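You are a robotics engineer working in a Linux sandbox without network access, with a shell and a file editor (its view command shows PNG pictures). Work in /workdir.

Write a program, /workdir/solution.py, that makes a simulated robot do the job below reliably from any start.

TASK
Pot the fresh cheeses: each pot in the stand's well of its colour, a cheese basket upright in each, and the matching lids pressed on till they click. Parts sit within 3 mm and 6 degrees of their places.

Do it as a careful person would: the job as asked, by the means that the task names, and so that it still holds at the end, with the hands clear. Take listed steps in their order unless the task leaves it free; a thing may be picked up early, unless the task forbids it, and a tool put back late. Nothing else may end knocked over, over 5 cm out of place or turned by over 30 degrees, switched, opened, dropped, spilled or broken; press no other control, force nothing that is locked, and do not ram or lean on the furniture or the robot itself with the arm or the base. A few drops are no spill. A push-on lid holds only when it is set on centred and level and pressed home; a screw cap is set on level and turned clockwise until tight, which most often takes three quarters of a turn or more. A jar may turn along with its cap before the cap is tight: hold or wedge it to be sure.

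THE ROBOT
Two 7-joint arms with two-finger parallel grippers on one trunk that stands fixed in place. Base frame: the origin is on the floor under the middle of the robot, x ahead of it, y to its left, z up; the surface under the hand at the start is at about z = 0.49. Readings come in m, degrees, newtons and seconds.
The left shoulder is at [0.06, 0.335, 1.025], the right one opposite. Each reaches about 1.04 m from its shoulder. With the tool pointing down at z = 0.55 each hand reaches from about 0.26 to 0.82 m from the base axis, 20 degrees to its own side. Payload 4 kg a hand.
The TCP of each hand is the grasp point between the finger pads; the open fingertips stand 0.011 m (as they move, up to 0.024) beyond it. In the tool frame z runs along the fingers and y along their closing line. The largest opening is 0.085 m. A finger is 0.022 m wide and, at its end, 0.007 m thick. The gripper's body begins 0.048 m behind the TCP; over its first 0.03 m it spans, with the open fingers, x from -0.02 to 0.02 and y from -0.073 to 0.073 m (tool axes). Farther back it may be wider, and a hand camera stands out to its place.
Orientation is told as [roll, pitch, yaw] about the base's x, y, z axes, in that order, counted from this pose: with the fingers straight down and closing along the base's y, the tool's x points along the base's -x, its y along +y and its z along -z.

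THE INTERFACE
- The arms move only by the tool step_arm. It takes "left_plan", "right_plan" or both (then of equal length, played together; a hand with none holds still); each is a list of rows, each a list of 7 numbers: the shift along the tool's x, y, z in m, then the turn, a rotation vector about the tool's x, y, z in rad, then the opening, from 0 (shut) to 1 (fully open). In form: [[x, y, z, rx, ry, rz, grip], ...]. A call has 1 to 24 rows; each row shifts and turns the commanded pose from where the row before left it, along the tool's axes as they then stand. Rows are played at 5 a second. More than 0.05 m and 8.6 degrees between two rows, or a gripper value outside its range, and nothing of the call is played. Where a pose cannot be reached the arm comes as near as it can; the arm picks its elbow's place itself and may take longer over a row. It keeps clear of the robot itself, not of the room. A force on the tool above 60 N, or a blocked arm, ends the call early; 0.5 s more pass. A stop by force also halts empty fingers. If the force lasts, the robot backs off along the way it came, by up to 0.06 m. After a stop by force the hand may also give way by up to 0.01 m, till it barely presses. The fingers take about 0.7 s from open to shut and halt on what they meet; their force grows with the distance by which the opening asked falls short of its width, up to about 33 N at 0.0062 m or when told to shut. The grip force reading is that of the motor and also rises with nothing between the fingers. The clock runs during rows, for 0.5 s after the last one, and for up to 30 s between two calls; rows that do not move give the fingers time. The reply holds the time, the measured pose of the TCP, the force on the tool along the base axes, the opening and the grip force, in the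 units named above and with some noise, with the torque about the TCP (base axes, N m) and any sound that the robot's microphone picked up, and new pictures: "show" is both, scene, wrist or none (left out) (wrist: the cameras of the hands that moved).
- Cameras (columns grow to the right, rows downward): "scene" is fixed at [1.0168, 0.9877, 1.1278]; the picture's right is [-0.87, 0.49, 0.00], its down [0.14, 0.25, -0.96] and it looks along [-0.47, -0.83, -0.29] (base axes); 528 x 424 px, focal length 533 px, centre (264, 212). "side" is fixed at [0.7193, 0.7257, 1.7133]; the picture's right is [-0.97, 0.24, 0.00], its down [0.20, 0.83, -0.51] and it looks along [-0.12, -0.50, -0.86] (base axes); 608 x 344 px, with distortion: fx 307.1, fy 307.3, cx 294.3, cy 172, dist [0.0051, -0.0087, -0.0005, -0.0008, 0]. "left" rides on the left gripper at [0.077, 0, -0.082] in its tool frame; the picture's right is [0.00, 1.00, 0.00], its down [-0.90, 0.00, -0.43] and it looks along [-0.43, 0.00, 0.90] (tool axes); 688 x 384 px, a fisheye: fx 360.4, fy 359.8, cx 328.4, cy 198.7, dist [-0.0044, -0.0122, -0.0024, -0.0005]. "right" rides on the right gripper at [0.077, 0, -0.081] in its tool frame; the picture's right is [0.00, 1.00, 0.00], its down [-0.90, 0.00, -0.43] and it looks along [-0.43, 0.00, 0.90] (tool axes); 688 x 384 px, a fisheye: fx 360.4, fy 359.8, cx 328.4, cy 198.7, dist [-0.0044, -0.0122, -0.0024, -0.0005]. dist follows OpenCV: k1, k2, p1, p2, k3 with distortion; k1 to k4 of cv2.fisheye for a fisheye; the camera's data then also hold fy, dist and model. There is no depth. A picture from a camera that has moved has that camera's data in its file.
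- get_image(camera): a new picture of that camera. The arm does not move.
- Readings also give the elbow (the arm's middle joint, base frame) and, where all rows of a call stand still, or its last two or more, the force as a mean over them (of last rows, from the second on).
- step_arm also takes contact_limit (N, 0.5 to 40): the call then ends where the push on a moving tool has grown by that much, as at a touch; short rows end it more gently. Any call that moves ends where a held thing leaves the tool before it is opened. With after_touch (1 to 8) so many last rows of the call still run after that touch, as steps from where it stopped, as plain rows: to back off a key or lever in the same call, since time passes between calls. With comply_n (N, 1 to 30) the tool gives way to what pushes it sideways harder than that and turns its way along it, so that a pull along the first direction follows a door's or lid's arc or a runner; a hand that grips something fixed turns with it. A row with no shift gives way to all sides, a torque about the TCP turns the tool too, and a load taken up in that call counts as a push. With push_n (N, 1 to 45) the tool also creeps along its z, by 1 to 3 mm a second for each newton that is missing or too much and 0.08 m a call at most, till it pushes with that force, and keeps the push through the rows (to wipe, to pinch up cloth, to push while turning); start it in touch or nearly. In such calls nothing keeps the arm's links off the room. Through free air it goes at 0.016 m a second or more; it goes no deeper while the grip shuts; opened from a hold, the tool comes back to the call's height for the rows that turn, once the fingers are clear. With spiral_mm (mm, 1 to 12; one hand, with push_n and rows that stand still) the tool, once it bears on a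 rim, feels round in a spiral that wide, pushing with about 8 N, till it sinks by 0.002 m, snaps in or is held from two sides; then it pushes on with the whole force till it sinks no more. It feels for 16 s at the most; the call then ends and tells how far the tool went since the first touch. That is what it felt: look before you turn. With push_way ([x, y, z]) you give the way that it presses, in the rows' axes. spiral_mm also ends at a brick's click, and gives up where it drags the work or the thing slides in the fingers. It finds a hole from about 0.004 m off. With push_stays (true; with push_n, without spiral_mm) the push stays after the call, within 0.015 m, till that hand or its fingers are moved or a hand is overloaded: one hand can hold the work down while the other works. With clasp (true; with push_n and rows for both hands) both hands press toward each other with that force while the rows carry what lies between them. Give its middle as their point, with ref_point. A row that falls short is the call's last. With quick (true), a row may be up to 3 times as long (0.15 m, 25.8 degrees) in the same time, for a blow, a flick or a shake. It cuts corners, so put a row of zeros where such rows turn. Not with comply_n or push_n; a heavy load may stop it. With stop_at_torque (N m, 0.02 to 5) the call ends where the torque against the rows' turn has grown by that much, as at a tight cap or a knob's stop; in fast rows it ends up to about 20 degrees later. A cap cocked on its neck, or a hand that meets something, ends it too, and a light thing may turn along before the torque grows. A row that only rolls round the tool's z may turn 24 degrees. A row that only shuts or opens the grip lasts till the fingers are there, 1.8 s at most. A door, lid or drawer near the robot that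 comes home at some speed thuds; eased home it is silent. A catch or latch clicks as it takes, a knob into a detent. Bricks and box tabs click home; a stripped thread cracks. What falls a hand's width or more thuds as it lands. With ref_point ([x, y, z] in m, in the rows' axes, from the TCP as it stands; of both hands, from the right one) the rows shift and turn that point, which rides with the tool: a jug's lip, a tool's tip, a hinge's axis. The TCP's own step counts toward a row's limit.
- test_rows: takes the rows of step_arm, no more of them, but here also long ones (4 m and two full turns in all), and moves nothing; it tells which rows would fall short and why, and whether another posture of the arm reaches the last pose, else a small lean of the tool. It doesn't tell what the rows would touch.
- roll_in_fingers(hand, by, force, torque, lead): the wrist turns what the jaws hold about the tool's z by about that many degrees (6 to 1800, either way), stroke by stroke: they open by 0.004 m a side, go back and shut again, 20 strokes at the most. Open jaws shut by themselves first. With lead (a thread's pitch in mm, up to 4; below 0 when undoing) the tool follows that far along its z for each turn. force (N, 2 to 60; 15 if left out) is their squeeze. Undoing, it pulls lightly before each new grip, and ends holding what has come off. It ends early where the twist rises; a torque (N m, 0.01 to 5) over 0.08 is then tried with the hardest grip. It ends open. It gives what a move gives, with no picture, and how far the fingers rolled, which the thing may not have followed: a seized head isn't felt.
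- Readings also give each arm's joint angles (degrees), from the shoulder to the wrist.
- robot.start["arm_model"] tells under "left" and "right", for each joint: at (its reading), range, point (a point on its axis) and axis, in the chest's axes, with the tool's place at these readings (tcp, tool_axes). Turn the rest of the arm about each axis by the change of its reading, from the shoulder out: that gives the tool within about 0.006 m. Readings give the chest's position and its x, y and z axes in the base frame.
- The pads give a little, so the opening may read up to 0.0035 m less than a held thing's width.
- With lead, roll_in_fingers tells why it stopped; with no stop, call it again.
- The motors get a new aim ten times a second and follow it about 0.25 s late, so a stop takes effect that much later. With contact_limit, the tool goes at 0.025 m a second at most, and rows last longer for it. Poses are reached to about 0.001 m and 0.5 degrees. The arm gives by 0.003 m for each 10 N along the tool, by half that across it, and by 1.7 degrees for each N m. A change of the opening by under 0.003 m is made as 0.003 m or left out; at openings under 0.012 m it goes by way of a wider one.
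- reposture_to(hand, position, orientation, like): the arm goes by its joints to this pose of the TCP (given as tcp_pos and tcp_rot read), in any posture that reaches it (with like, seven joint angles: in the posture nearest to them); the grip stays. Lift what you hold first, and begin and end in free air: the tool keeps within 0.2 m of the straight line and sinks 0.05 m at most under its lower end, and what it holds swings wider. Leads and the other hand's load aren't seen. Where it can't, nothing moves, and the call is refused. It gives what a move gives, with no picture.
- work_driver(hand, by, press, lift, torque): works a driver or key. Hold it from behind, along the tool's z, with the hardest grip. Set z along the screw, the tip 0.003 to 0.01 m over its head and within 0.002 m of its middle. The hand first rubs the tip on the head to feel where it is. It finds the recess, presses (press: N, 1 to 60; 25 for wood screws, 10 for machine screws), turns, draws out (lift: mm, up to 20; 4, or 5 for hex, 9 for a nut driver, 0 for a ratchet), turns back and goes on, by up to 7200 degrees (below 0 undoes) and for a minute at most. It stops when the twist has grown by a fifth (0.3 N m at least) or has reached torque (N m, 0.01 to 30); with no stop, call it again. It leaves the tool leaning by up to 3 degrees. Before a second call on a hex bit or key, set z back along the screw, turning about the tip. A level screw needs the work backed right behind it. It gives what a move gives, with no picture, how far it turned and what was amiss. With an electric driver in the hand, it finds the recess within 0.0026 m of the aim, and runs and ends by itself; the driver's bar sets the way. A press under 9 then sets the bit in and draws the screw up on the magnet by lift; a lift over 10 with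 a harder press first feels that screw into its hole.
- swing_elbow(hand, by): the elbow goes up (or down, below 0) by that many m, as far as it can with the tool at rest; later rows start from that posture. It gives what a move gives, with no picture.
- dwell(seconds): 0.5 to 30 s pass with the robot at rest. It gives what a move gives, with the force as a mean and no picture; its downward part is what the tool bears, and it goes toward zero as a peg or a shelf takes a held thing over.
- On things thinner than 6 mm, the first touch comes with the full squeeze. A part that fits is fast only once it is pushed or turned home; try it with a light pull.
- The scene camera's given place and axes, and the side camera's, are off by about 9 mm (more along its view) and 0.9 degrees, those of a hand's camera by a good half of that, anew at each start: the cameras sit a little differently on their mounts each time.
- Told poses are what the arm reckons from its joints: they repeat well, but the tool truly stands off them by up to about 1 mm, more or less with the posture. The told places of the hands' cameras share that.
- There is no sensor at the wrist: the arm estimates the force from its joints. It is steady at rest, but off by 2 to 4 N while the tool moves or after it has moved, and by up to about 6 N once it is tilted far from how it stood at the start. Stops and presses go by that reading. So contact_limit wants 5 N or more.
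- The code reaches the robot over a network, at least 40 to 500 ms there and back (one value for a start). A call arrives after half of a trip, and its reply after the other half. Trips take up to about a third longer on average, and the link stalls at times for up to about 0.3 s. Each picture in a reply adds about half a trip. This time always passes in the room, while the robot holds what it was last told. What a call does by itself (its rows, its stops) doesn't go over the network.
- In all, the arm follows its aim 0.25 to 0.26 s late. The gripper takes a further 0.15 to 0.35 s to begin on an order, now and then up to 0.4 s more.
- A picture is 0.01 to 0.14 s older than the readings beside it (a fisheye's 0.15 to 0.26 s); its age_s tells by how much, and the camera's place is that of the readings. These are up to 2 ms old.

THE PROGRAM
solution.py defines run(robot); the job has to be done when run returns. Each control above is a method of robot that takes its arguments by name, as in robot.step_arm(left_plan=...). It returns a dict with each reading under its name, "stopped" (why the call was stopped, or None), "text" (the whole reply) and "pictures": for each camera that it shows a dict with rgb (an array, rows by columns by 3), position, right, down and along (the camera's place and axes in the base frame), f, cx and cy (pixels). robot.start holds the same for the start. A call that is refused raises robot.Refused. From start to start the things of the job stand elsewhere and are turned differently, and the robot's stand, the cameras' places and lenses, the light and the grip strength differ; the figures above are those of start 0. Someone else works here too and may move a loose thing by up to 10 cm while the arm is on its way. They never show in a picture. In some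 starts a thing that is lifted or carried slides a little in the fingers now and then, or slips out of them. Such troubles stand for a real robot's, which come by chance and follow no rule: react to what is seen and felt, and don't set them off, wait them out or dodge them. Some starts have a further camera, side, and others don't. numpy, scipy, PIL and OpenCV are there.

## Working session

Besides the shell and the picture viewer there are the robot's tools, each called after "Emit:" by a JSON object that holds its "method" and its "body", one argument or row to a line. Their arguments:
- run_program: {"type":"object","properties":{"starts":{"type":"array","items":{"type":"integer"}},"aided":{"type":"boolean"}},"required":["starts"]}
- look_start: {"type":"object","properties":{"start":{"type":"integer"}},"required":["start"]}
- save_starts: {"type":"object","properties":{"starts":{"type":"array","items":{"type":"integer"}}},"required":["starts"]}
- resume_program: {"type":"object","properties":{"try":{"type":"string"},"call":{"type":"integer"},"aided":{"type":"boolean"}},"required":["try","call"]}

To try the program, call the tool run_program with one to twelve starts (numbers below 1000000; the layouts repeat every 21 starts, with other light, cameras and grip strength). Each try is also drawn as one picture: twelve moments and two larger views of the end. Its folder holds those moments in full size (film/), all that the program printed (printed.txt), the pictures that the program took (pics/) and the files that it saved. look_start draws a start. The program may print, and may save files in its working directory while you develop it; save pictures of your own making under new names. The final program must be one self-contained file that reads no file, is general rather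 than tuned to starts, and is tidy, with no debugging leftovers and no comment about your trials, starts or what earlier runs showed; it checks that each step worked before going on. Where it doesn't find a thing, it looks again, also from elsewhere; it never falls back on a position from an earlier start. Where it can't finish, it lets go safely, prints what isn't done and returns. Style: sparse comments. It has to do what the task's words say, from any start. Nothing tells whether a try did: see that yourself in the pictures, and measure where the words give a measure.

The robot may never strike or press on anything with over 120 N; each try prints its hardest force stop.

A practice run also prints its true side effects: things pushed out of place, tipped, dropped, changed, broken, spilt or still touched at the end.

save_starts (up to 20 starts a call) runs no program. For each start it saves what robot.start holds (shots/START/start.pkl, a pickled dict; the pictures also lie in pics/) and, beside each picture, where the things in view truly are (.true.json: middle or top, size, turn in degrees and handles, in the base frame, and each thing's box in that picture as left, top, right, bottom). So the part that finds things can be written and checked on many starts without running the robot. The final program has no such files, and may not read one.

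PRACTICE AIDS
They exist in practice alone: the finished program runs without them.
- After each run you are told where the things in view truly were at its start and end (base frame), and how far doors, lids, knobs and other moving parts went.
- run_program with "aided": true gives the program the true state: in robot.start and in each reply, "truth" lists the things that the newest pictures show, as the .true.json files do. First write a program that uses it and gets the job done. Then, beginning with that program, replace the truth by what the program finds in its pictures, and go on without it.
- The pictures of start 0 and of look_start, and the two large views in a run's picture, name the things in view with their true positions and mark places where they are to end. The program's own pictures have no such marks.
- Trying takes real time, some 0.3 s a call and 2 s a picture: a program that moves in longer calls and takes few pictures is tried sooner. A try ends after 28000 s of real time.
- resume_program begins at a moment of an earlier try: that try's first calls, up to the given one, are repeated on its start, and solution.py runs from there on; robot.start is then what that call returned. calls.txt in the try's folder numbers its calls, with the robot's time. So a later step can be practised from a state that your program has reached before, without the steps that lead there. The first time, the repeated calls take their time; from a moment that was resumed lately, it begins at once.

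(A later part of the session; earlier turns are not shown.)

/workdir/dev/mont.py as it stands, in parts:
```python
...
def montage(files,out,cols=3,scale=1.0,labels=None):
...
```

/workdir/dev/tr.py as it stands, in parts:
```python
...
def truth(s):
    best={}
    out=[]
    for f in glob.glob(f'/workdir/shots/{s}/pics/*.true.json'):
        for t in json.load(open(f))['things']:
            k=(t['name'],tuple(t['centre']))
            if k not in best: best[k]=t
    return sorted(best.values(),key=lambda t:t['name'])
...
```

View /workdir/v/a.png

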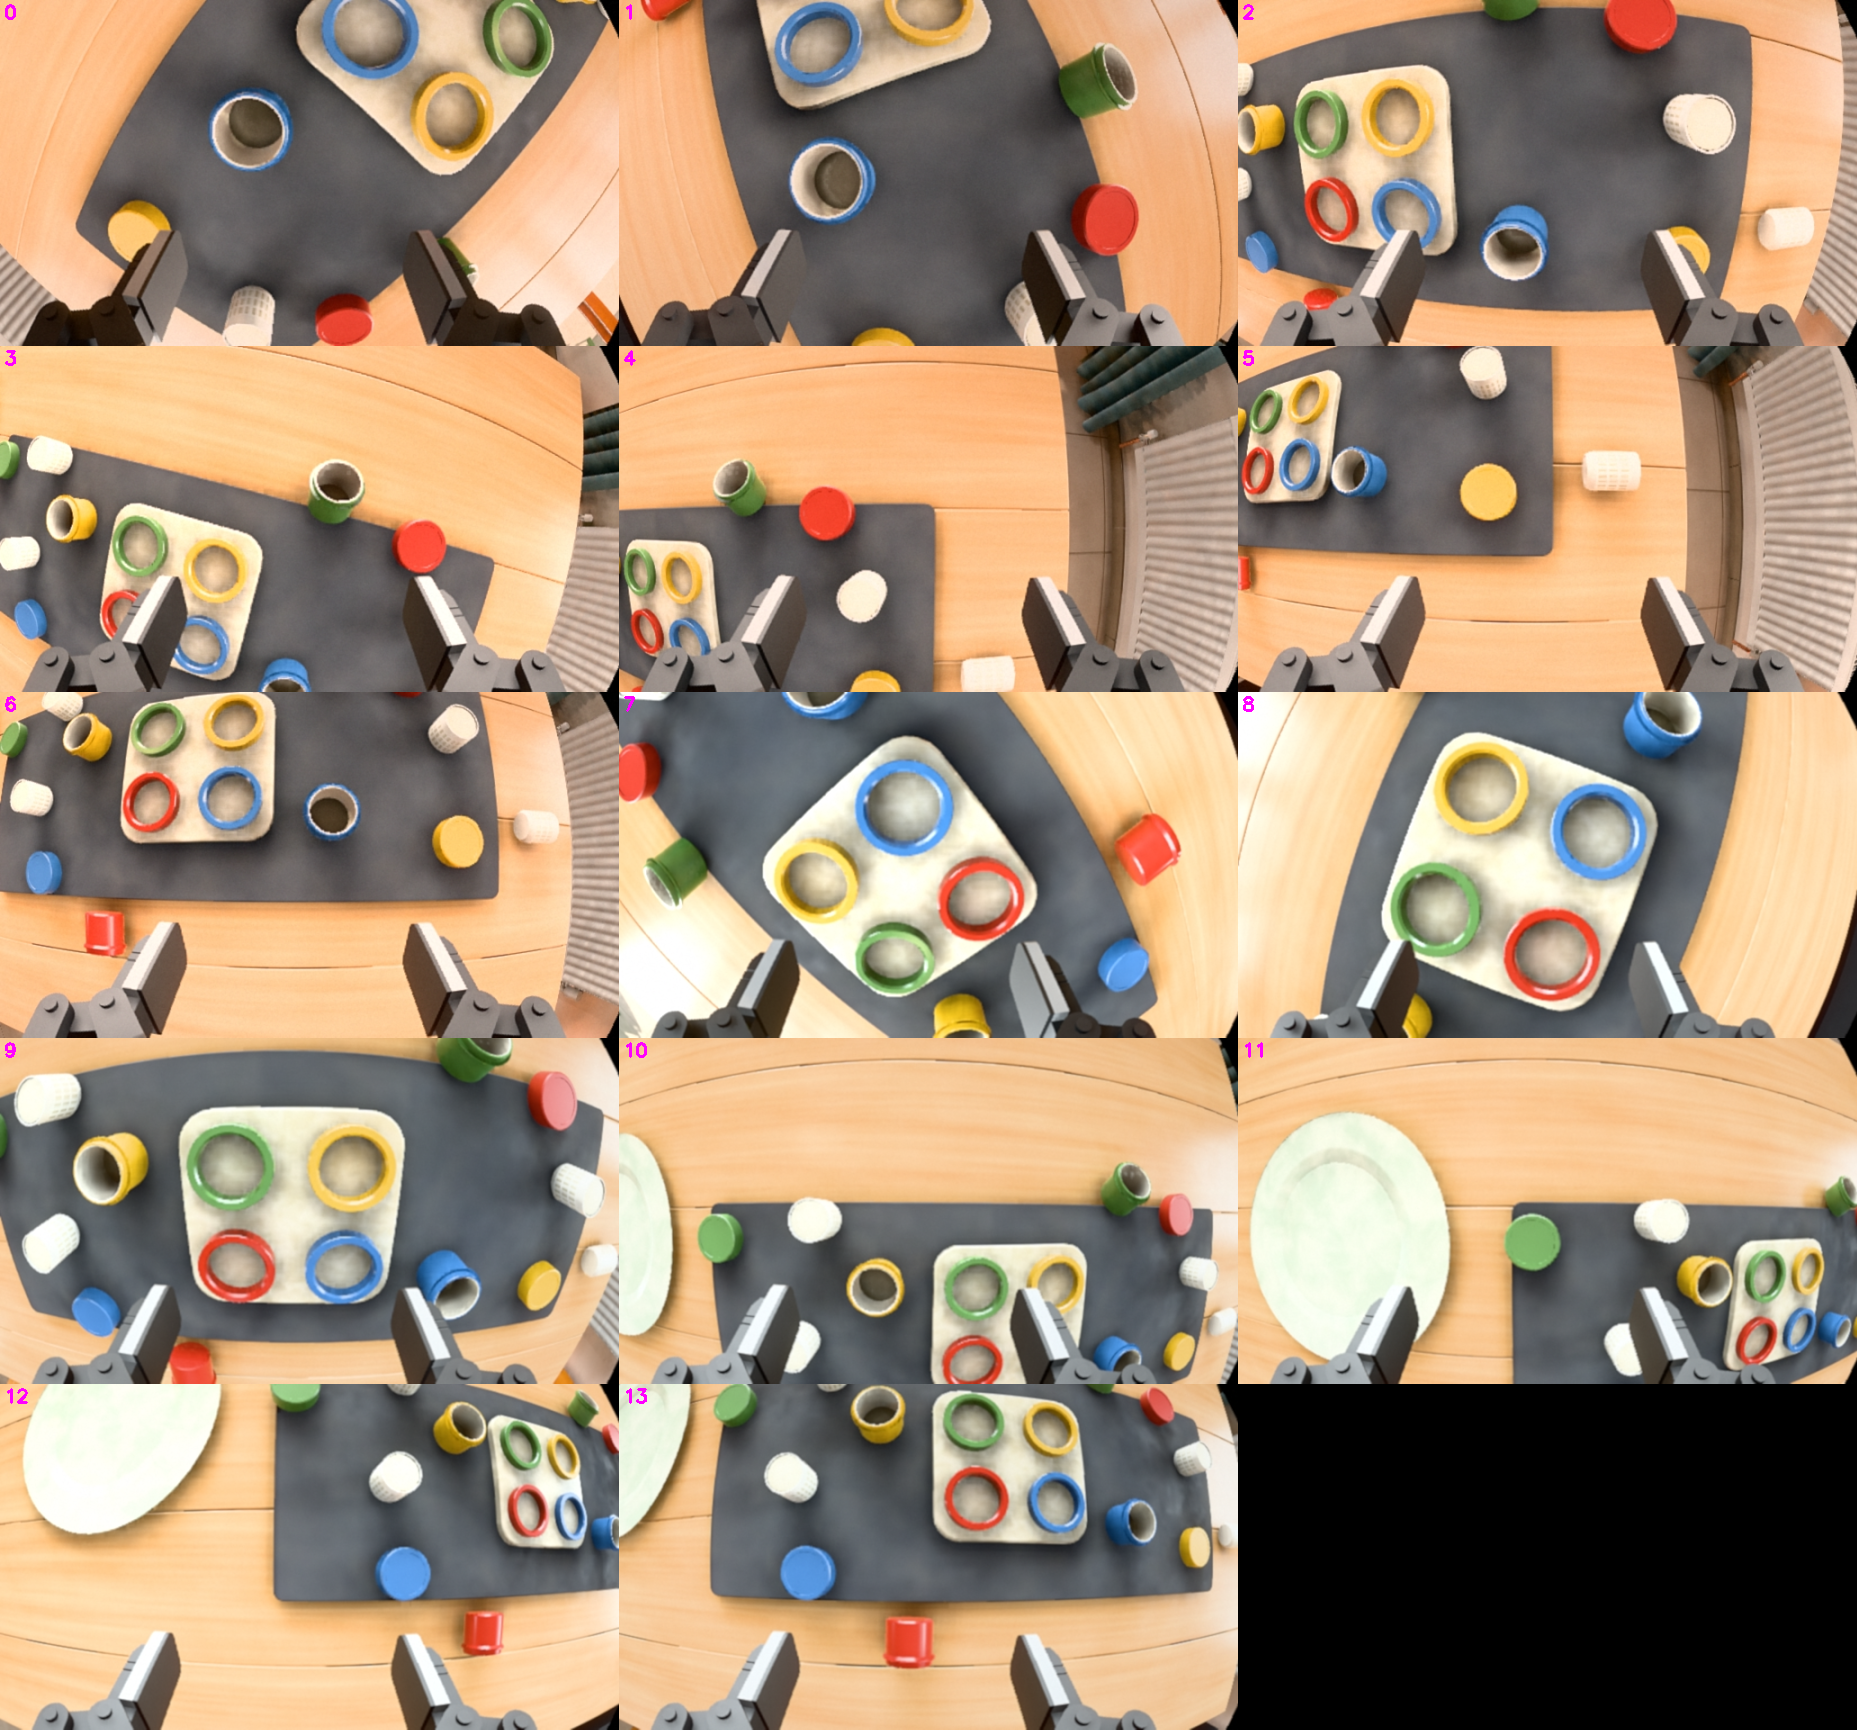

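```bash
cd /workdir; ls; ls dev src runs v | head -100; cat src/a_head.py; cat dev/arm0.py
```

```text
dev
pics
runs
shots
solution.py
src
start0
v
dev:
arm0.py
base.py
k1.py
mont.py
q1.py
rec.py
tr.py

runs:
003_start0
004_start0
005_start100
005_start101
005_start102
005_start103
005_start104
005_start105
005_start108
005_start109
005_start110
005_start111
005_start115
005_start116

src:
a_head.py

v:
a.png
b.png
"""Pot the fresh cheeses: pots into their wells, a basket into each, the lids pressed on."""
import itertools

import cv2
import numpy as np
from scipy.spatial.transform import Rotation

UP = np.array([0.0, 0.0, 1.0])
DOWN = np.diag([-1.0, 1.0, -1.0])
OPENING = 0.085
LENS = np.array([0.077, 0.0, -0.082])
GAZE = np.array([-0.43, 0.0, 0.903])


def unit(v):
    return v / (np.linalg.norm(v, axis=-1, keepdims=True) + 1e-12)


def turn(v):
    return Rotation.from_rotvec(v).as_matrix()


def rotvec(R):
    return Rotation.from_matrix(R).as_rotvec()


def angle(a, b):
    return np.degrees(np.arccos(np.clip(np.sum(unit(a) * unit(b), axis=-1), -1, 1)))


def swing(a, b):
    """Rotation vector of the shortest turn from direction a to b."""
    return unit(np.cross(a, b) + 1e-9 * np.array([1.0, 0, 0])) * np.radians(angle(a, b))


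def heading(degrees):
    return np.array([np.cos(np.radians(degrees)), np.sin(np.radians(degrees)), 0.0])


def attitude(lean, twist):
    return turn(lean) @ turn(twist * UP) @ DOWN


def lean_twist(R):
    lean = swing(-UP, R[:, 2])
    flat = turn(-lean) @ R @ DOWN
    return lean, np.arctan2(flat[1, 0], flat[0, 0])


class Arm:
    def __init__(self, robot, side):
        self.robot, self.side, self.reply = robot, side, robot.start
        model = robot.start["arm_model"][side]
        chest, axes = np.array(robot.start["chest position"]), np.array(robot.start["chest axes"])
        self.shoulder, elbow, wrist, tcp = (chest + np.array(p) @ axes for p in (*model["point"][1::2], model["tcp"]))
        self.links = [np.linalg.norm(a - b) for a, b in ((elbow, self.shoulder), (wrist, elbow), (tcp, wrist))]
        R = (np.array(model["tool_axes"]) @ axes).T
        self.sense = -np.sign(np.dot(model["axis"][6], model["tool_axes"][2]))
        self.zero = 0.0
        self.zero = model["at"][6] - self.roll(wrist - elbow, R)
        self.aim = self.pose(); self.width = OPENING
    def read(self, name): return self.reply[f"{self.side}_{name}"]
    def pose(self):
        return np.array(self.read("tcp_pos")), Rotation.from_euler("xyz", self.read("tcp_rot"), degrees=True).as_matrix() @ DOWN
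    def roll(self, forearm, R):
        n = np.cross(forearm, R[..., 2])
        a = np.degrees(np.arctan2(np.sum(n * R[..., 1], -1), np.sum(n * R[..., 0], -1)))
        return (self.zero + self.sense * a + 180) % 360 - 180
    def posture(self, p, R):
        upper, fore, hand = self.links
        span = p - hand * R[..., 2] - self.shoulder
        d = np.linalg.norm(span, axis=-1, keepdims=True); u = span / d
        along = (upper ** 2 - fore ** 2 + d ** 2) / (2 * d)
        forearm = span - along * u - np.sqrt(np.maximum(upper ** 2 - along ** 2, 0)) * unit(UP - u * u[..., 2:])
        return d[..., 0], angle(forearm, R[..., 2]), self.roll(forearm, R)
    def strain(self, p, R):
        d, pitch, roll = self.posture(p, R); full = self.links[0] + self.links[1]
        over = np.stack([(d - full + 0.045) / 0.035, (0.42 - d) / 0.08, (pitch - 95) / 15, (35 - pitch) / 18, (np.abs(roll) - 100) / 50])
        return np.where(over.max(0) > 1, np.inf, (np.maximum(over, 0) ** 2).sum(0))
    def route(self, p, R):
        p0, R0 = self.aim
        (l0, t0), (l1, t1) = lean_twist(R0), lean_twist(R)
        best = None
        for wind in (-1, 0, 1):
            end = t1 + 2 * np.pi * wind
            n = int(np.ceil(max(abs(end - t0), np.linalg.norm(l1 - l0), 1e-3) / 0.7))
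            way = [(p0 + (p - p0) * s, attitude(l0 + (l1 - l0) * s, t0 + (end - t0) * s)) for s in np.linspace(0, 1, n + 1)]
            roll = np.unwrap([self.posture(*w)[2] for w in way], period=360)
            last = abs(roll[-1] - roll[0] + self.read("joint angles")[6])
            if best is None or last < best[0]: best = last, way[1:]
        return best[1]
    def rows(self, way, pace=0.04):
        rows, (p0, R0) = [], self.aim
        for p, R in way:
            v = rotvec(R0.T @ R)
            n = int(np.ceil(max(np.linalg.norm(p - p0) / pace, np.linalg.norm(v) / 0.145, 1e-3)))
            rows += [[*(R0 @ turn(v * i / n)).T @ (p - p0) / n, *v / n, self.width / OPENING] for i in range(n)]
            p0, R0 = p, R
        return [[float(x) for x in r] for r in rows]
    def follow(self, way, pace=0.04, **k):
        rows = self.rows(way + way[-1:], pace)
        for i in range(0, len(rows), 24):
            self.reply = self.robot.step_arm(**{self.side + "_plan": rows[i:i + 24]}, **k)
            if self.reply["stopped"]:
                print('STOP', self.reply['stopped']); self.aim = self.pose(); return
        self.aim = way[-1]
        q, Q = self.pose()
        print(self.side, self.reply['time_s'], 'err', np.round((q - self.aim[0]) * 1e3, 1), round(np.degrees(np.linalg.norm(rotvec(Q.T @ self.aim[1]))), 2), self.read('joint angles'), 'model', np.round(self.posture(*self.aim), 2), self.read('elbow'), [x for x in self.reply['text'].split('\n') if not x.startswith(('left_','right_','chest','time_s','left joints','right joints'))])
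    def go(self, p, R): self.follow(self.route(np.array(p), R))
    def viewpoint(self, target, distance, facing, slant=0.0):
        out = unit((target - self.shoulder) * [1, 1, 0]); best = (np.inf,)
        for extra in (0, 10, 20, 30, 40):
            for twist in facing + np.arange(-90, 91, 15):
                gaze = unit(-UP + np.tan(np.radians(extra)) * out + np.tan(np.radians(slant)) * heading(twist))
                R = turn(swing(-UP, gaze)) @ attitude(np.zeros(3), np.radians(twist)) @ turn(swing(GAZE, UP))
                p = target - distance * gaze - R @ LENS
                cost = self.strain(p, R) + extra / 15 + abs(twist - facing) / 45
                if cost < best[0]: best = cost, p, R
        return best[1:]
```

```bash
cd /workdir; cat solution.py; cat dev/tr.py dev/mont.py dev/rec.py dev/q1.py
```

```text
"""Pot the fresh cheeses: pots into their wells, a basket into each, the lids pressed on."""
import itertools

import cv2
import numpy as np
from scipy.spatial.transform import Rotation

UP = np.array([0.0, 0.0, 1.0])
DOWN = np.diag([-1.0, 1.0, -1.0])
OPENING = 0.085
LENS = np.array([0.077, 0.0, -0.082])
GAZE = np.array([-0.43, 0.0, 0.903])


def unit(v):
    return v / (np.linalg.norm(v, axis=-1, keepdims=True) + 1e-12)


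def turn(v):
    return Rotation.from_rotvec(v).as_matrix()


def rotvec(R):
    return Rotation.from_matrix(R).as_rotvec()


def angle(a, b):
    return np.degrees(np.arccos(np.clip(np.sum(unit(a) * unit(b), axis=-1), -1, 1)))


def swing(a, b):
    """Rotation vector of the shortest turn from direction a to b."""
    return unit(np.cross(a, b) + 1e-9 * np.array([1.0, 0, 0])) * np.radians(angle(a, b))


def heading(degrees):
    return np.array([np.cos(np.radians(degrees)), np.sin(np.radians(degrees)), 0.0])


def attitude(lean, twist):
    return turn(lean) @ turn(twist * UP) @ DOWN


def lean_twist(R):
    lean = swing(-UP, R[:, 2])
    flat = turn(-lean) @ R @ DOWN
    return lean, np.arctan2(flat[1, 0], flat[0, 0])


class Arm:
    def __init__(self, robot, side):
        self.robot, self.side, self.reply = robot, side, robot.start
        model = robot.start["arm_model"][side]
        chest, axes = np.array(robot.start["chest position"]), np.array(robot.start["chest axes"])
        self.shoulder, elbow, wrist, tcp = (chest + np.array(p) @ axes for p in (*model["point"][1::2], model["tcp"]))
        self.links = [np.linalg.norm(a - b) for a, b in ((elbow, self.shoulder), (wrist, elbow), (tcp, wrist))]
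        R = (np.array(model["tool_axes"]) @ axes).T
        self.sense = -np.sign(np.dot(model["axis"][6], model["tool_axes"][2]))
        self.zero = 0.0
        self.zero = model["at"][6] - self.roll(wrist - elbow, R)
        self.aim = self.pose(); self.width = OPENING
    def read(self, name): return self.reply[f"{self.side}_{name}"]
    def pose(self):
        return np.array(self.read("tcp_pos")), Rotation.from_euler("xyz", self.read("tcp_rot"), degrees=True).as_matrix() @ DOWN
    def roll(self, forearm, R):
        n = np.cross(forearm, R[..., 2])
        a = np.degrees(np.arctan2(np.sum(n * R[..., 1], -1), np.sum(n * R[..., 0], -1)))
        return (self.zero + self.sense * a + 180) % 360 - 180
    def posture(self, p, R):
        upper, fore, hand = self.links
        span = p - hand * R[..., 2] - self.shoulder
        d = np.linalg.norm(span, axis=-1, keepdims=True); u = span / d
        along = (upper ** 2 - fore ** 2 + d ** 2) / (2 * d)
        forearm = span - along * u - np.sqrt(np.maximum(upper ** 2 - along ** 2, 0)) * unit(UP - u * u[..., 2:])
        return d[..., 0], angle(forearm, R[..., 2]), self.roll(forearm, R)
    def strain(self, p, R):
        d, pitch, roll = self.posture(p, R); full = self.links[0] + self.links[1]
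        over = np.stack([(d - full + 0.045) / 0.035, (0.42 - d) / 0.08, (pitch - 95) / 15, (35 - pitch) / 18, (np.abs(roll) - 100) / 50])
        return np.where(over.max(0) > 1, np.inf, (np.maximum(over, 0) ** 2).sum(0))
    def route(self, p, R):
        p0, R0 = self.aim
        (l0, t0), (l1, t1) = lean_twist(R0), lean_twist(R)
        best = None
        for wind in (-1, 0, 1):
            end = t1 + 2 * np.pi * wind
            n = int(np.ceil(max(abs(end - t0), np.linalg.norm(l1 - l0), 1e-3) / 0.7))
            way = [(p0 + (p - p0) * s, attitude(l0 + (l1 - l0) * s, t0 + (end - t0) * s)) for s in np.linspace(0, 1, n + 1)]
            roll = np.unwrap([self.posture(*w)[2] for w in way], period=360)
            last = abs(roll[-1] - roll[0] + self.read("joint angles")[6])
            if best is None or last < best[0]: best = last, way[1:]
        return best[1]
    def rows(self, way, pace=0.04):
        rows, (p0, R0) = [], self.aim
        for p, R in way:
            v = rotvec(R0.T @ R)
            n = int(np.ceil(max(np.linalg.norm(p - p0) / pace, np.linalg.norm(v) / 0.145, 1e-3)))
            rows += [[*(R0 @ turn(v * i / n)).T @ (p - p0) / n, *v / n, self.width / OPENING] for i in range(n)]
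            p0, R0 = p, R
        return [[float(x) for x in r] for r in rows]
    def follow(self, way, pace=0.04, **k):
        rows = self.rows(way + way[-1:], pace)
        for i in range(0, len(rows), 24):
            self.reply = self.robot.step_arm(**{self.side + "_plan": rows[i:i + 24]}, **k)
            if self.reply["stopped"]:
                print('STOP', self.reply['stopped']); self.aim = self.pose(); return
        self.aim = way[-1]
        q, Q = self.pose()
        print(self.side, self.reply['time_s'], 'err', np.round((q - self.aim[0]) * 1e3, 1), round(np.degrees(np.linalg.norm(rotvec(Q.T @ self.aim[1]))), 2), self.read('joint angles'), 'model', np.round(self.posture(*self.aim), 2), self.read('elbow'), [x for x in self.reply['text'].split('\n') if not x.startswith(('left_','right_','chest','time_s','left joints','right joints'))])
    def go(self, p, R): self.follow(self.route(np.array(p), R))
    def viewpoint(self, target, distance, facing, slant=0.0):
        out = unit((target - self.shoulder) * [1, 1, 0]); best = (np.inf,)
        for extra in (0, 10, 20, 30, 40):
            for twist in facing + np.arange(-90, 91, 15):
                gaze = unit(-UP + np.tan(np.radians(extra)) * out + np.tan(np.radians(slant)) * heading(twist))
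                R = turn(swing(-UP, gaze)) @ attitude(np.zeros(3), np.radians(twist)) @ turn(swing(GAZE, UP))
                p = target - distance * gaze - R @ LENS
                cost = self.strain(p, R) + extra / 15 + abs(twist - facing) / 45
                if cost < best[0]: best = cost, p, R
        return best[1:]
import pickle,time,numpy as np
class Rec:
    """Development recorder: logs calls and replies."""
    def __init__(s,robot):
        s._r=robot; s.start=robot.start; s.Refused=robot.Refused; s.log=[('start',{},robot.start)]; s.t0=time.time()
    def __getattr__(s,n):
        f=getattr(s._r,n)
        def g(**k):
            r=f(**k); s.log.append((n,k,r)); return r
        return g
    def save(s): pickle.dump(s.log,open('log.pkl','wb')); print('real',round(time.time()-s.t0),'cpu',round(time.process_time()))
def run(robot):
    robot=Rec(robot)
    T={t['name']:t for t in robot.start['truth']}
    c=np.array(T['black work board']['centre']); c[2]=0.784
    arms={s:Arm(robot,s) for s in('left','right')}
    for side,sg in(('right',-1),('left',1)):
        a=arms[side]; a.reply=robot.log[-1][2] if robot.log[-1][0]!='get_image' else arms['right'].reply
        if side=='right':
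            arms['left'].go([0.42,0.42,1.08],attitude(np.zeros(3),0.7))
        mid=c+[0,0.0 if sg>0 else -0.17,0]
        plan=[(mid,0.27,sg*50,20),(mid,0.25,sg*110,0),(mid,0.29,180,22)]
        plan+=[(c+[dx,sg*dy,0],0.36,180,0) for dx,dy in((0.13,0.12),(0.13,0.36),(-0.11,0.36),(-0.11,0.12))]
        for t,d,f,sl in plan:
            a.go(*a.viewpoint(t,d,f,sl)); robot.get_image(camera=side)
        if side=='right': a.go([0.42,-0.35,1.05],attitude(np.zeros(3),-2.5))
    robot.save()
import json,glob,pickle,sys
def truth(s):
    best={}
    out=[]
    for f in glob.glob(f'/workdir/shots/{s}/pics/*.true.json'):
        for t in json.load(open(f))['things']:
            k=(t['name'],tuple(t['centre']))
            if k not in best: best[k]=t
    return sorted(best.values(),key=lambda t:t['name'])
def start(s): return pickle.load(open(f'/workdir/shots/{s}/start.pkl','rb'))
if __name__=='__main__':
    for s in map(int,sys.argv[1:]):
        st=start(s)
        print('==',s,list(st['pictures']),st['left_tcp_pos'],st['right_tcp_pos'],st['chest position'])
        for t in truth(s): print('  ',t['name'].ljust(20),t['centre'],t['size'],t['yaw'],t['tilt'],t['foot_top_z'],{k:v for k,v in t.items() if k not in('name','centre','size','yaw','tilt','foot_top_z','box')} or '')
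import cv2,numpy as np,sys
def montage(files,out,cols=3,scale=1.0,labels=None):
    ims=[cv2.imread(f) if isinstance(f,str) else f for f in files]
    ims=[i for i in ims if i is not None]
    if scale!=1: ims=[cv2.resize(i,None,fx=scale,fy=scale,interpolation=cv2.INTER_AREA if scale<1 else cv2.INTER_CUBIC) for i in ims]
    h=max(i.shape[0] for i in ims); w=max(i.shape[1] for i in ims)
    rows=(len(ims)+cols-1)//cols
    M=np.zeros((rows*h,cols*w,3),np.uint8)
    for k,i in enumerate(ims):
        r,c=divmod(k,cols); M[r*h:r*h+i.shape[0],c*w:c*w+i.shape[1]]=i
        if labels: cv2.putText(M,str(labels[k]),(c*w+4,r*h+18),0,0.6,(255,0,255),2)
    cv2.imwrite(out,M)
import pickle,time,numpy as np
class Rec:
    """Development recorder: logs calls and replies."""
    def __init__(s,robot):
        s._r=robot; s.start=robot.start; s.Refused=robot.Refused; s.log=[('start',{},robot.start)]; s.t0=time.time()
    def __getattr__(s,n):
        f=getattr(s._r,n)
        def g(**k):
            r=f(**k); s.log.append((n,k,r)); return r
        return g
    def save(s): pickle.dump(s.log,open('log.pkl','wb')); print('real',round(time.time()-s.t0),'cpu',round(time.process_time()))
import pickle,numpy as np,cv2,sys
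from scipy.optimize import least_squares
L=pickle.load(open('runs/003_start0/log.pkl','rb'))
def cam(p):
    A=np.stack([p['right'],p['down'],p['along']],1); return np.array(p['position']),A
def proj(p,X):
    C,A=cam(p); x=(X-C)@A; r=np.hypot(x[...,0],x[...,1])+1e-12; t=np.arctan2(r,x[...,2]); k=p['dist']
    td=t*(1+k[0]*t**2+k[1]*t**4+k[2]*t**6+k[3]*t**8)
    return np.stack([p['f']*td*x[...,0]/r+p['cx'],p['fy']*td*x[...,1]/r+p['cy']],-1)
def ortho(p,c,h,res):
    g=np.arange(-h,h,res); X=np.stack(np.broadcast_arrays(c[0]+g[:,None],c[1]+g[None,:],c[2]),-1)
    u=proj(p,X).astype(np.float32); return cv2.remap(p['rgb'][...,::-1],u[...,0],u[...,1],cv2.INTER_CUBIC)
p=L[0]['pictures']['left']
o=ortho(p,[0.61,0.18,0.812],0.1,0.0002)
for i in range(0,1000,50):
    cv2.line(o,(i,0),(i,1000),(255,0,255) if i==500 else (90,90,90),1); cv2.line(o,(0,i),(1000,i),(255,0,255) if i==500 else (90,90,90),1)
cv2.imwrite('v/a.png',o)
for d in L[:12]: print(d['tag'],d['pictures']['left']['age_s'],d['left_tcp_pos'],d['left_tcp_rot'])
```

```bash
cd /workdir; python3 - <<'E'
import sys; sys.path.insert(0,'dev')
from tr import *
import numpy as np
for s in range(21):
    T=truth(s)
    out=[]
    for t in T:
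        n=t['name']
        out.append(f"{n[:14]}({t['centre'][0]:.2f},{t['centre'][1]:.2f},{t['centre'][2]:.3f}|t{t['tilt']:.0f} y{t['yaw']:.0f})" if (t['tilt']>3 or 'stand' in n or t['centre'][2]<0.79 and 'board' not in n and 'table' not in n) else '')
    print(s,' '.join(o for o in out if o))
print(set(t['name'] for s in range(40) for t in truth(s)))
print(truth(3))
E
```

```text
0 blue pot lid(0.73,0.57,0.791|t20 y140) pot stand(0.61,0.18,0.798|t0 y-90) yellow cheese (0.79,0.32,0.798|t86 y87)
1 green pot lid(0.44,0.45,0.791|t21 y-47) pot stand(0.61,0.18,0.798|t0 y-90)
2 pot stand(0.66,0.12,0.798|t0 y-90) red pot lid(0.69,-0.27,0.792|t22 y155)
3 cheese basket(0.39,0.39,0.792|t90 y89) pot stand(0.61,0.13,0.798|t0 y-90) yellow pot lid(0.47,-0.25,0.792|t22 y145)
4 cheese basket(0.81,0.28,0.792|t90 y-88) green cheese p(0.77,0.14,0.803|t25 y115) pot stand(0.59,0.18,0.798|t0 y-73) yellow pot lid(0.52,-0.23,0.789|t15 y-72)
5 green pot lid(0.74,0.50,0.792|t23 y-82) pot stand(0.61,0.13,0.798|t0 y-90) red pot lid(0.76,-0.15,0.793|t25 y26) yellow cheese (0.77,0.31,0.803|t25 y175)
6 green cheese p(0.80,0.14,0.797|t86 y-88) pot stand(0.61,0.23,0.798|t0 y-90) red cheese pot(0.43,0.33,0.802|t23 y-13) yellow cheese (0.77,0.28,0.803|t25 y-42)
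7 cheese basket(0.81,0.16,0.792|t90 y93) pot stand(0.61,0.13,0.798|t0 y-90)
8 blue pot lid(0.77,0.52,0.791|t20 y-149) green pot lid(0.68,0.52,0.793|t25 y-176) pot stand(0.66,0.13,0.798|t0 y-90) yellow pot lid(0.56,-0.28,0.789|t15 y-20)
9 pot stand(0.66,0.13,0.798|t0 y-90) yellow pot lid(0.56,-0.28,0.788|t14 y17)
10 cheese basket(0.81,0.42,0.792|t90 y91) green cheese p(0.77,0.17,0.803|t24 y114) pot stand(0.61,0.23,0.798|t0 y-90) red cheese pot(0.40,0.33,0.797|t86 y-80) yellow pot lid(0.52,-0.17,0.790|t18 y10)
11 green cheese p(0.80,0.18,0.797|t86 y69) green pot lid(0.44,0.43,0.791|t20 y-48) pot stand(0.57,0.14,0.798|t0 y-85)
12 green cheese p(0.79,0.17,0.797|t86 y-70) pot stand(0.61,0.23,0.798|t0 y-90) yellow pot lid(0.60,-0.17,0.790|t18 y56)
13 blue pot lid(0.78,0.61,0.791|t21 y34) green pot lid(0.49,0.50,0.792|t22 y120) pot stand(0.66,0.23,0.798|t0 y-90)
14 cheese basket(0.86,0.40,0.792|t90 y-93) green pot lid(0.49,0.50,0.792|t23 y-98) pot stand(0.66,0.18,0.798|t0 y-90) red pot lid(0.74,-0.21,0.791|t20 y-108) yellow pot lid(0.64,-0.22,0.790|t18 y62)
15 blue pot lid(0.67,0.57,0.792|t23 y179) pot stand(0.61,0.18,0.798|t0 y-90) yellow cheese (0.77,0.21,0.803|t24 y-58)
16 pot stand(0.61,0.18,0.798|t0 y-90)
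17 cheese basket(0.86,0.36,0.792|t90 y89) pot stand(0.66,0.13,0.798|t0 y-90) red pot lid(0.72,-0.26,0.792|t22 y28)
18 cheese basket(0.60,-0.31,0.792|t90 y1) green cheese p(0.82,-0.02,0.803|t24 y-19) pot stand(0.66,0.13,0.798|t0 y-90) red cheese pot(0.46,0.25,0.797|t86 y71)
19 cheese basket(0.86,-0.03,0.792|t90 y-92) pot stand(0.66,0.28,0.798|t0 y-90) yellow pot lid(0.59,-0.11,0.792|t22 y116)
20 pot stand(0.61,0.28,0.798|t0 y-90) red pot lid(0.74,-0.09,0.791|t20 y-137) yellow cheese (0.80,0.23,0.797|t86 y72) yellow pot lid(0.55,-0.12,0.789|t17 y141)
{'cheese basket', 'yellow cheese pot', 'blue cheese pot', 'green cheese pot', 'blue pot lid', 'pot stand', 'black work board', 'red cheese pot', 'yellow pot lid', 'red pot lid', 'green pot lid'}
[{'name': 'black work board', 'centre': [0.6, 0.13, 0.777], 'size': [0.76, 0.3, 0.014], 'yaw': -90.0, 'tilt': 0, 'foot_top_z': [0.77, 0.784], 'box': [200, 113, 406, 315]}, {'name': 'blue cheese pot', 'centre': [0.545, -0.025, 0.809], 'size': [0.058, 0.057, 0.05], 'yaw': -90.0, 'tilt': 0, 'foot_top_z': [0.784, 0.834], 'box': [268, 139, 284, 159]}, {'name': 'blue pot lid', 'centre': [0.701, 0.481, 0.795], 'size': [0.059, 0.059, 0.023], 'yaw': 29.0, 'tilt': 0, 'foot_top_z': [0.784, 0.807], 'box': [325, 281, 349, 306]}, {'name': 'cheese basket', 'centre': [0.394, 0.389, 0.792], 'size': [0.044, 0.044, 0.058], 'yaw': 89.0, 'tilt': 90, 'foot_top_z': [0.762, 0.822], 'box': [380, 199, 403, 219]}, {'name': 'cheese basket', 'centre': [0.547, -0.147, 0.813], 'size': [0.044, 0.044, 0.058], 'yaw': 47.0, 'tilt': 0, 'foot_top_z': [0.784, 0.842], 'box': [251, 120, 264, 138]}, {'name': 'cheese basket', 'centre': [0.725, -0.169, 0.813], 'size': [0.044, 0.044, 0.058], 'yaw': 166.0, 'tilt': 0, 'foot_top_z': [0.784, 0.842], 'box': [205, 137, 220, 156]}, {'name':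 'cheese basket', 'centre': [0.626, 0.393, 0.813], 'size': [0.044, 0.044, 0.058], 'yaw': 92.0, 'tilt': 0, 'foot_top_z': [0.784, 0.842], 'box': [329, 237, 346, 260]}, {'name': 'green cheese pot', 'centre': [0.707, -0.025, 0.809], 'size': [0.058, 0.057, 0.05], 'yaw': 22.0, 'tilt': 0, 'foot_top_z': [0.784, 0.834], 'box': [228, 159, 246, 180]}, {'name': 'green pot lid', 'centre': [0.58, 0.465, 0.795], 'size': [0.059, 0.059, 0.023], 'yaw': -168.0, 'tilt': 0, 'foot_top_z': [0.784, 0.807], 'box': [355, 250, 378, 274]}, {'name': 'pot stand', 'centre': [0.61, 0.13, 0.798], 'size': [0.188, 0.184, 0.028], 'yaw': -90.0, 'tilt': 0, 'foot_top_z': [0.784, 0.812], 'box': [252, 161, 323, 221]}, {'name': 'red cheese pot', 'centre': [0.525, 0.299, 0.809], 'size': [0.058, 0.057, 0.05], 'yaw': -17.0, 'tilt': 0, 'foot_top_z': [0.784, 0.834], 'box': [332, 196, 352, 219]}, {'name': 'red pot lid', 'centre': [0.614, -0.229, 0.795], 'size': [0.059, 0.059, 0.023], 'yaw': 77.0, 'tilt': 0, 'foot_top_z': [0.784, 0.807], 'box': [224, 121, 240, 136]}, {'name': 'yellow cheese pot', 'centre': [0.74, 0.331, 0.809], 'size': [0.058, 0.057, 0.05], 'yaw': -78.0, 'tilt': 0, 'foot_top_z': [0.784, 0.834], 'box': [281, 243, 302, 268]}, {'name': 'yellow pot lid', 'centre': [0.471, -0.253, 0.792], 'size': [0.059, 0.059, 0.023], 'yaw': 145.0, 'tilt': 22, 'foot_top_z': [0.767, 0.816], 'box': [252, 105, 267, 116]}]
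```

View /workdir/start0/pics/000_scene.png

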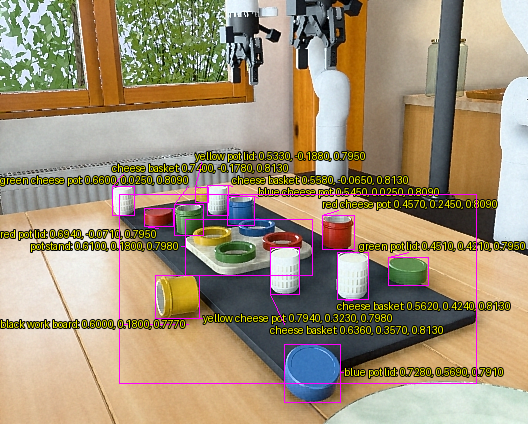

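```bash
cd /workdir; python3 - <<'E'
import sys; sys.path.insert(0,'dev')
import pickle, numpy as np, cv2
from mont import montage
L=pickle.load(open('runs/004_start0/log.pkl','rb'))
print([(i,d['tag']) for i,d in enumerate(L)])
L3=pickle.load(open('runs/003_start0/log.pkl','rb'))
print([(i,d['tag']) for i,d in enumerate(L3)])
print(L[0]['pictures']['left'].keys())
ims=[d['pictures'][d['cam']]['rgb'][...,::-1] for d in L]
montage(ims[3:15],'v/a.png',3,0.9,[d['tag'] for d in L[3:15]])
E
```

```text
[(0, 'grip yaw0'), (1, 'grip'), (2, 'own'), (3, 'grip'), (4, 'own'), (5, 'grip'), (6, 'own'), (7, 'grip'), (8, 'own'), (9, 'grip'), (10, 'own'), (11, 'grip'), (12, 'own'), (13, 'stand'), (14, 'stand'), (15, 'stand'), (16, 'stand'), (17, 'stand'), (18, 'stand'), (19, 'stand'), (20, 'stand'), (21, 'above'), (22, 'around'), (23, 'gripped'), (24, 'held'), (25, 'over'), (26, 'down'), (27, 'done'), (28, 'above'), (29, 'around'), (30, 'gripped'), (31, 'held'), (32, 'over'), (33, 'down'), (34, 'done'), (35, 'above'), (36, 'around'), (37, 'gripped'), (38, 'held'), (39, 'over'), (40, 'down'), (41, 'push'), (42, 'push'), (43, 'push'), (44, 'push'), (45, 'done')]
[(0, 'stand'), (1, 'well'), (2, 'well'), (3, 'pot'), (4, 'pot'), (5, 'pot'), (6, 'basket'), (7, 'basket'), (8, 'lid'), (9, 'lid'), (10, 'tlid'), (11, 'lying'), (12, ''), (13, '')]Traceback (most recent call last):
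  File "<stdin>", line 8, in <module>
KeyError: 'left'
```

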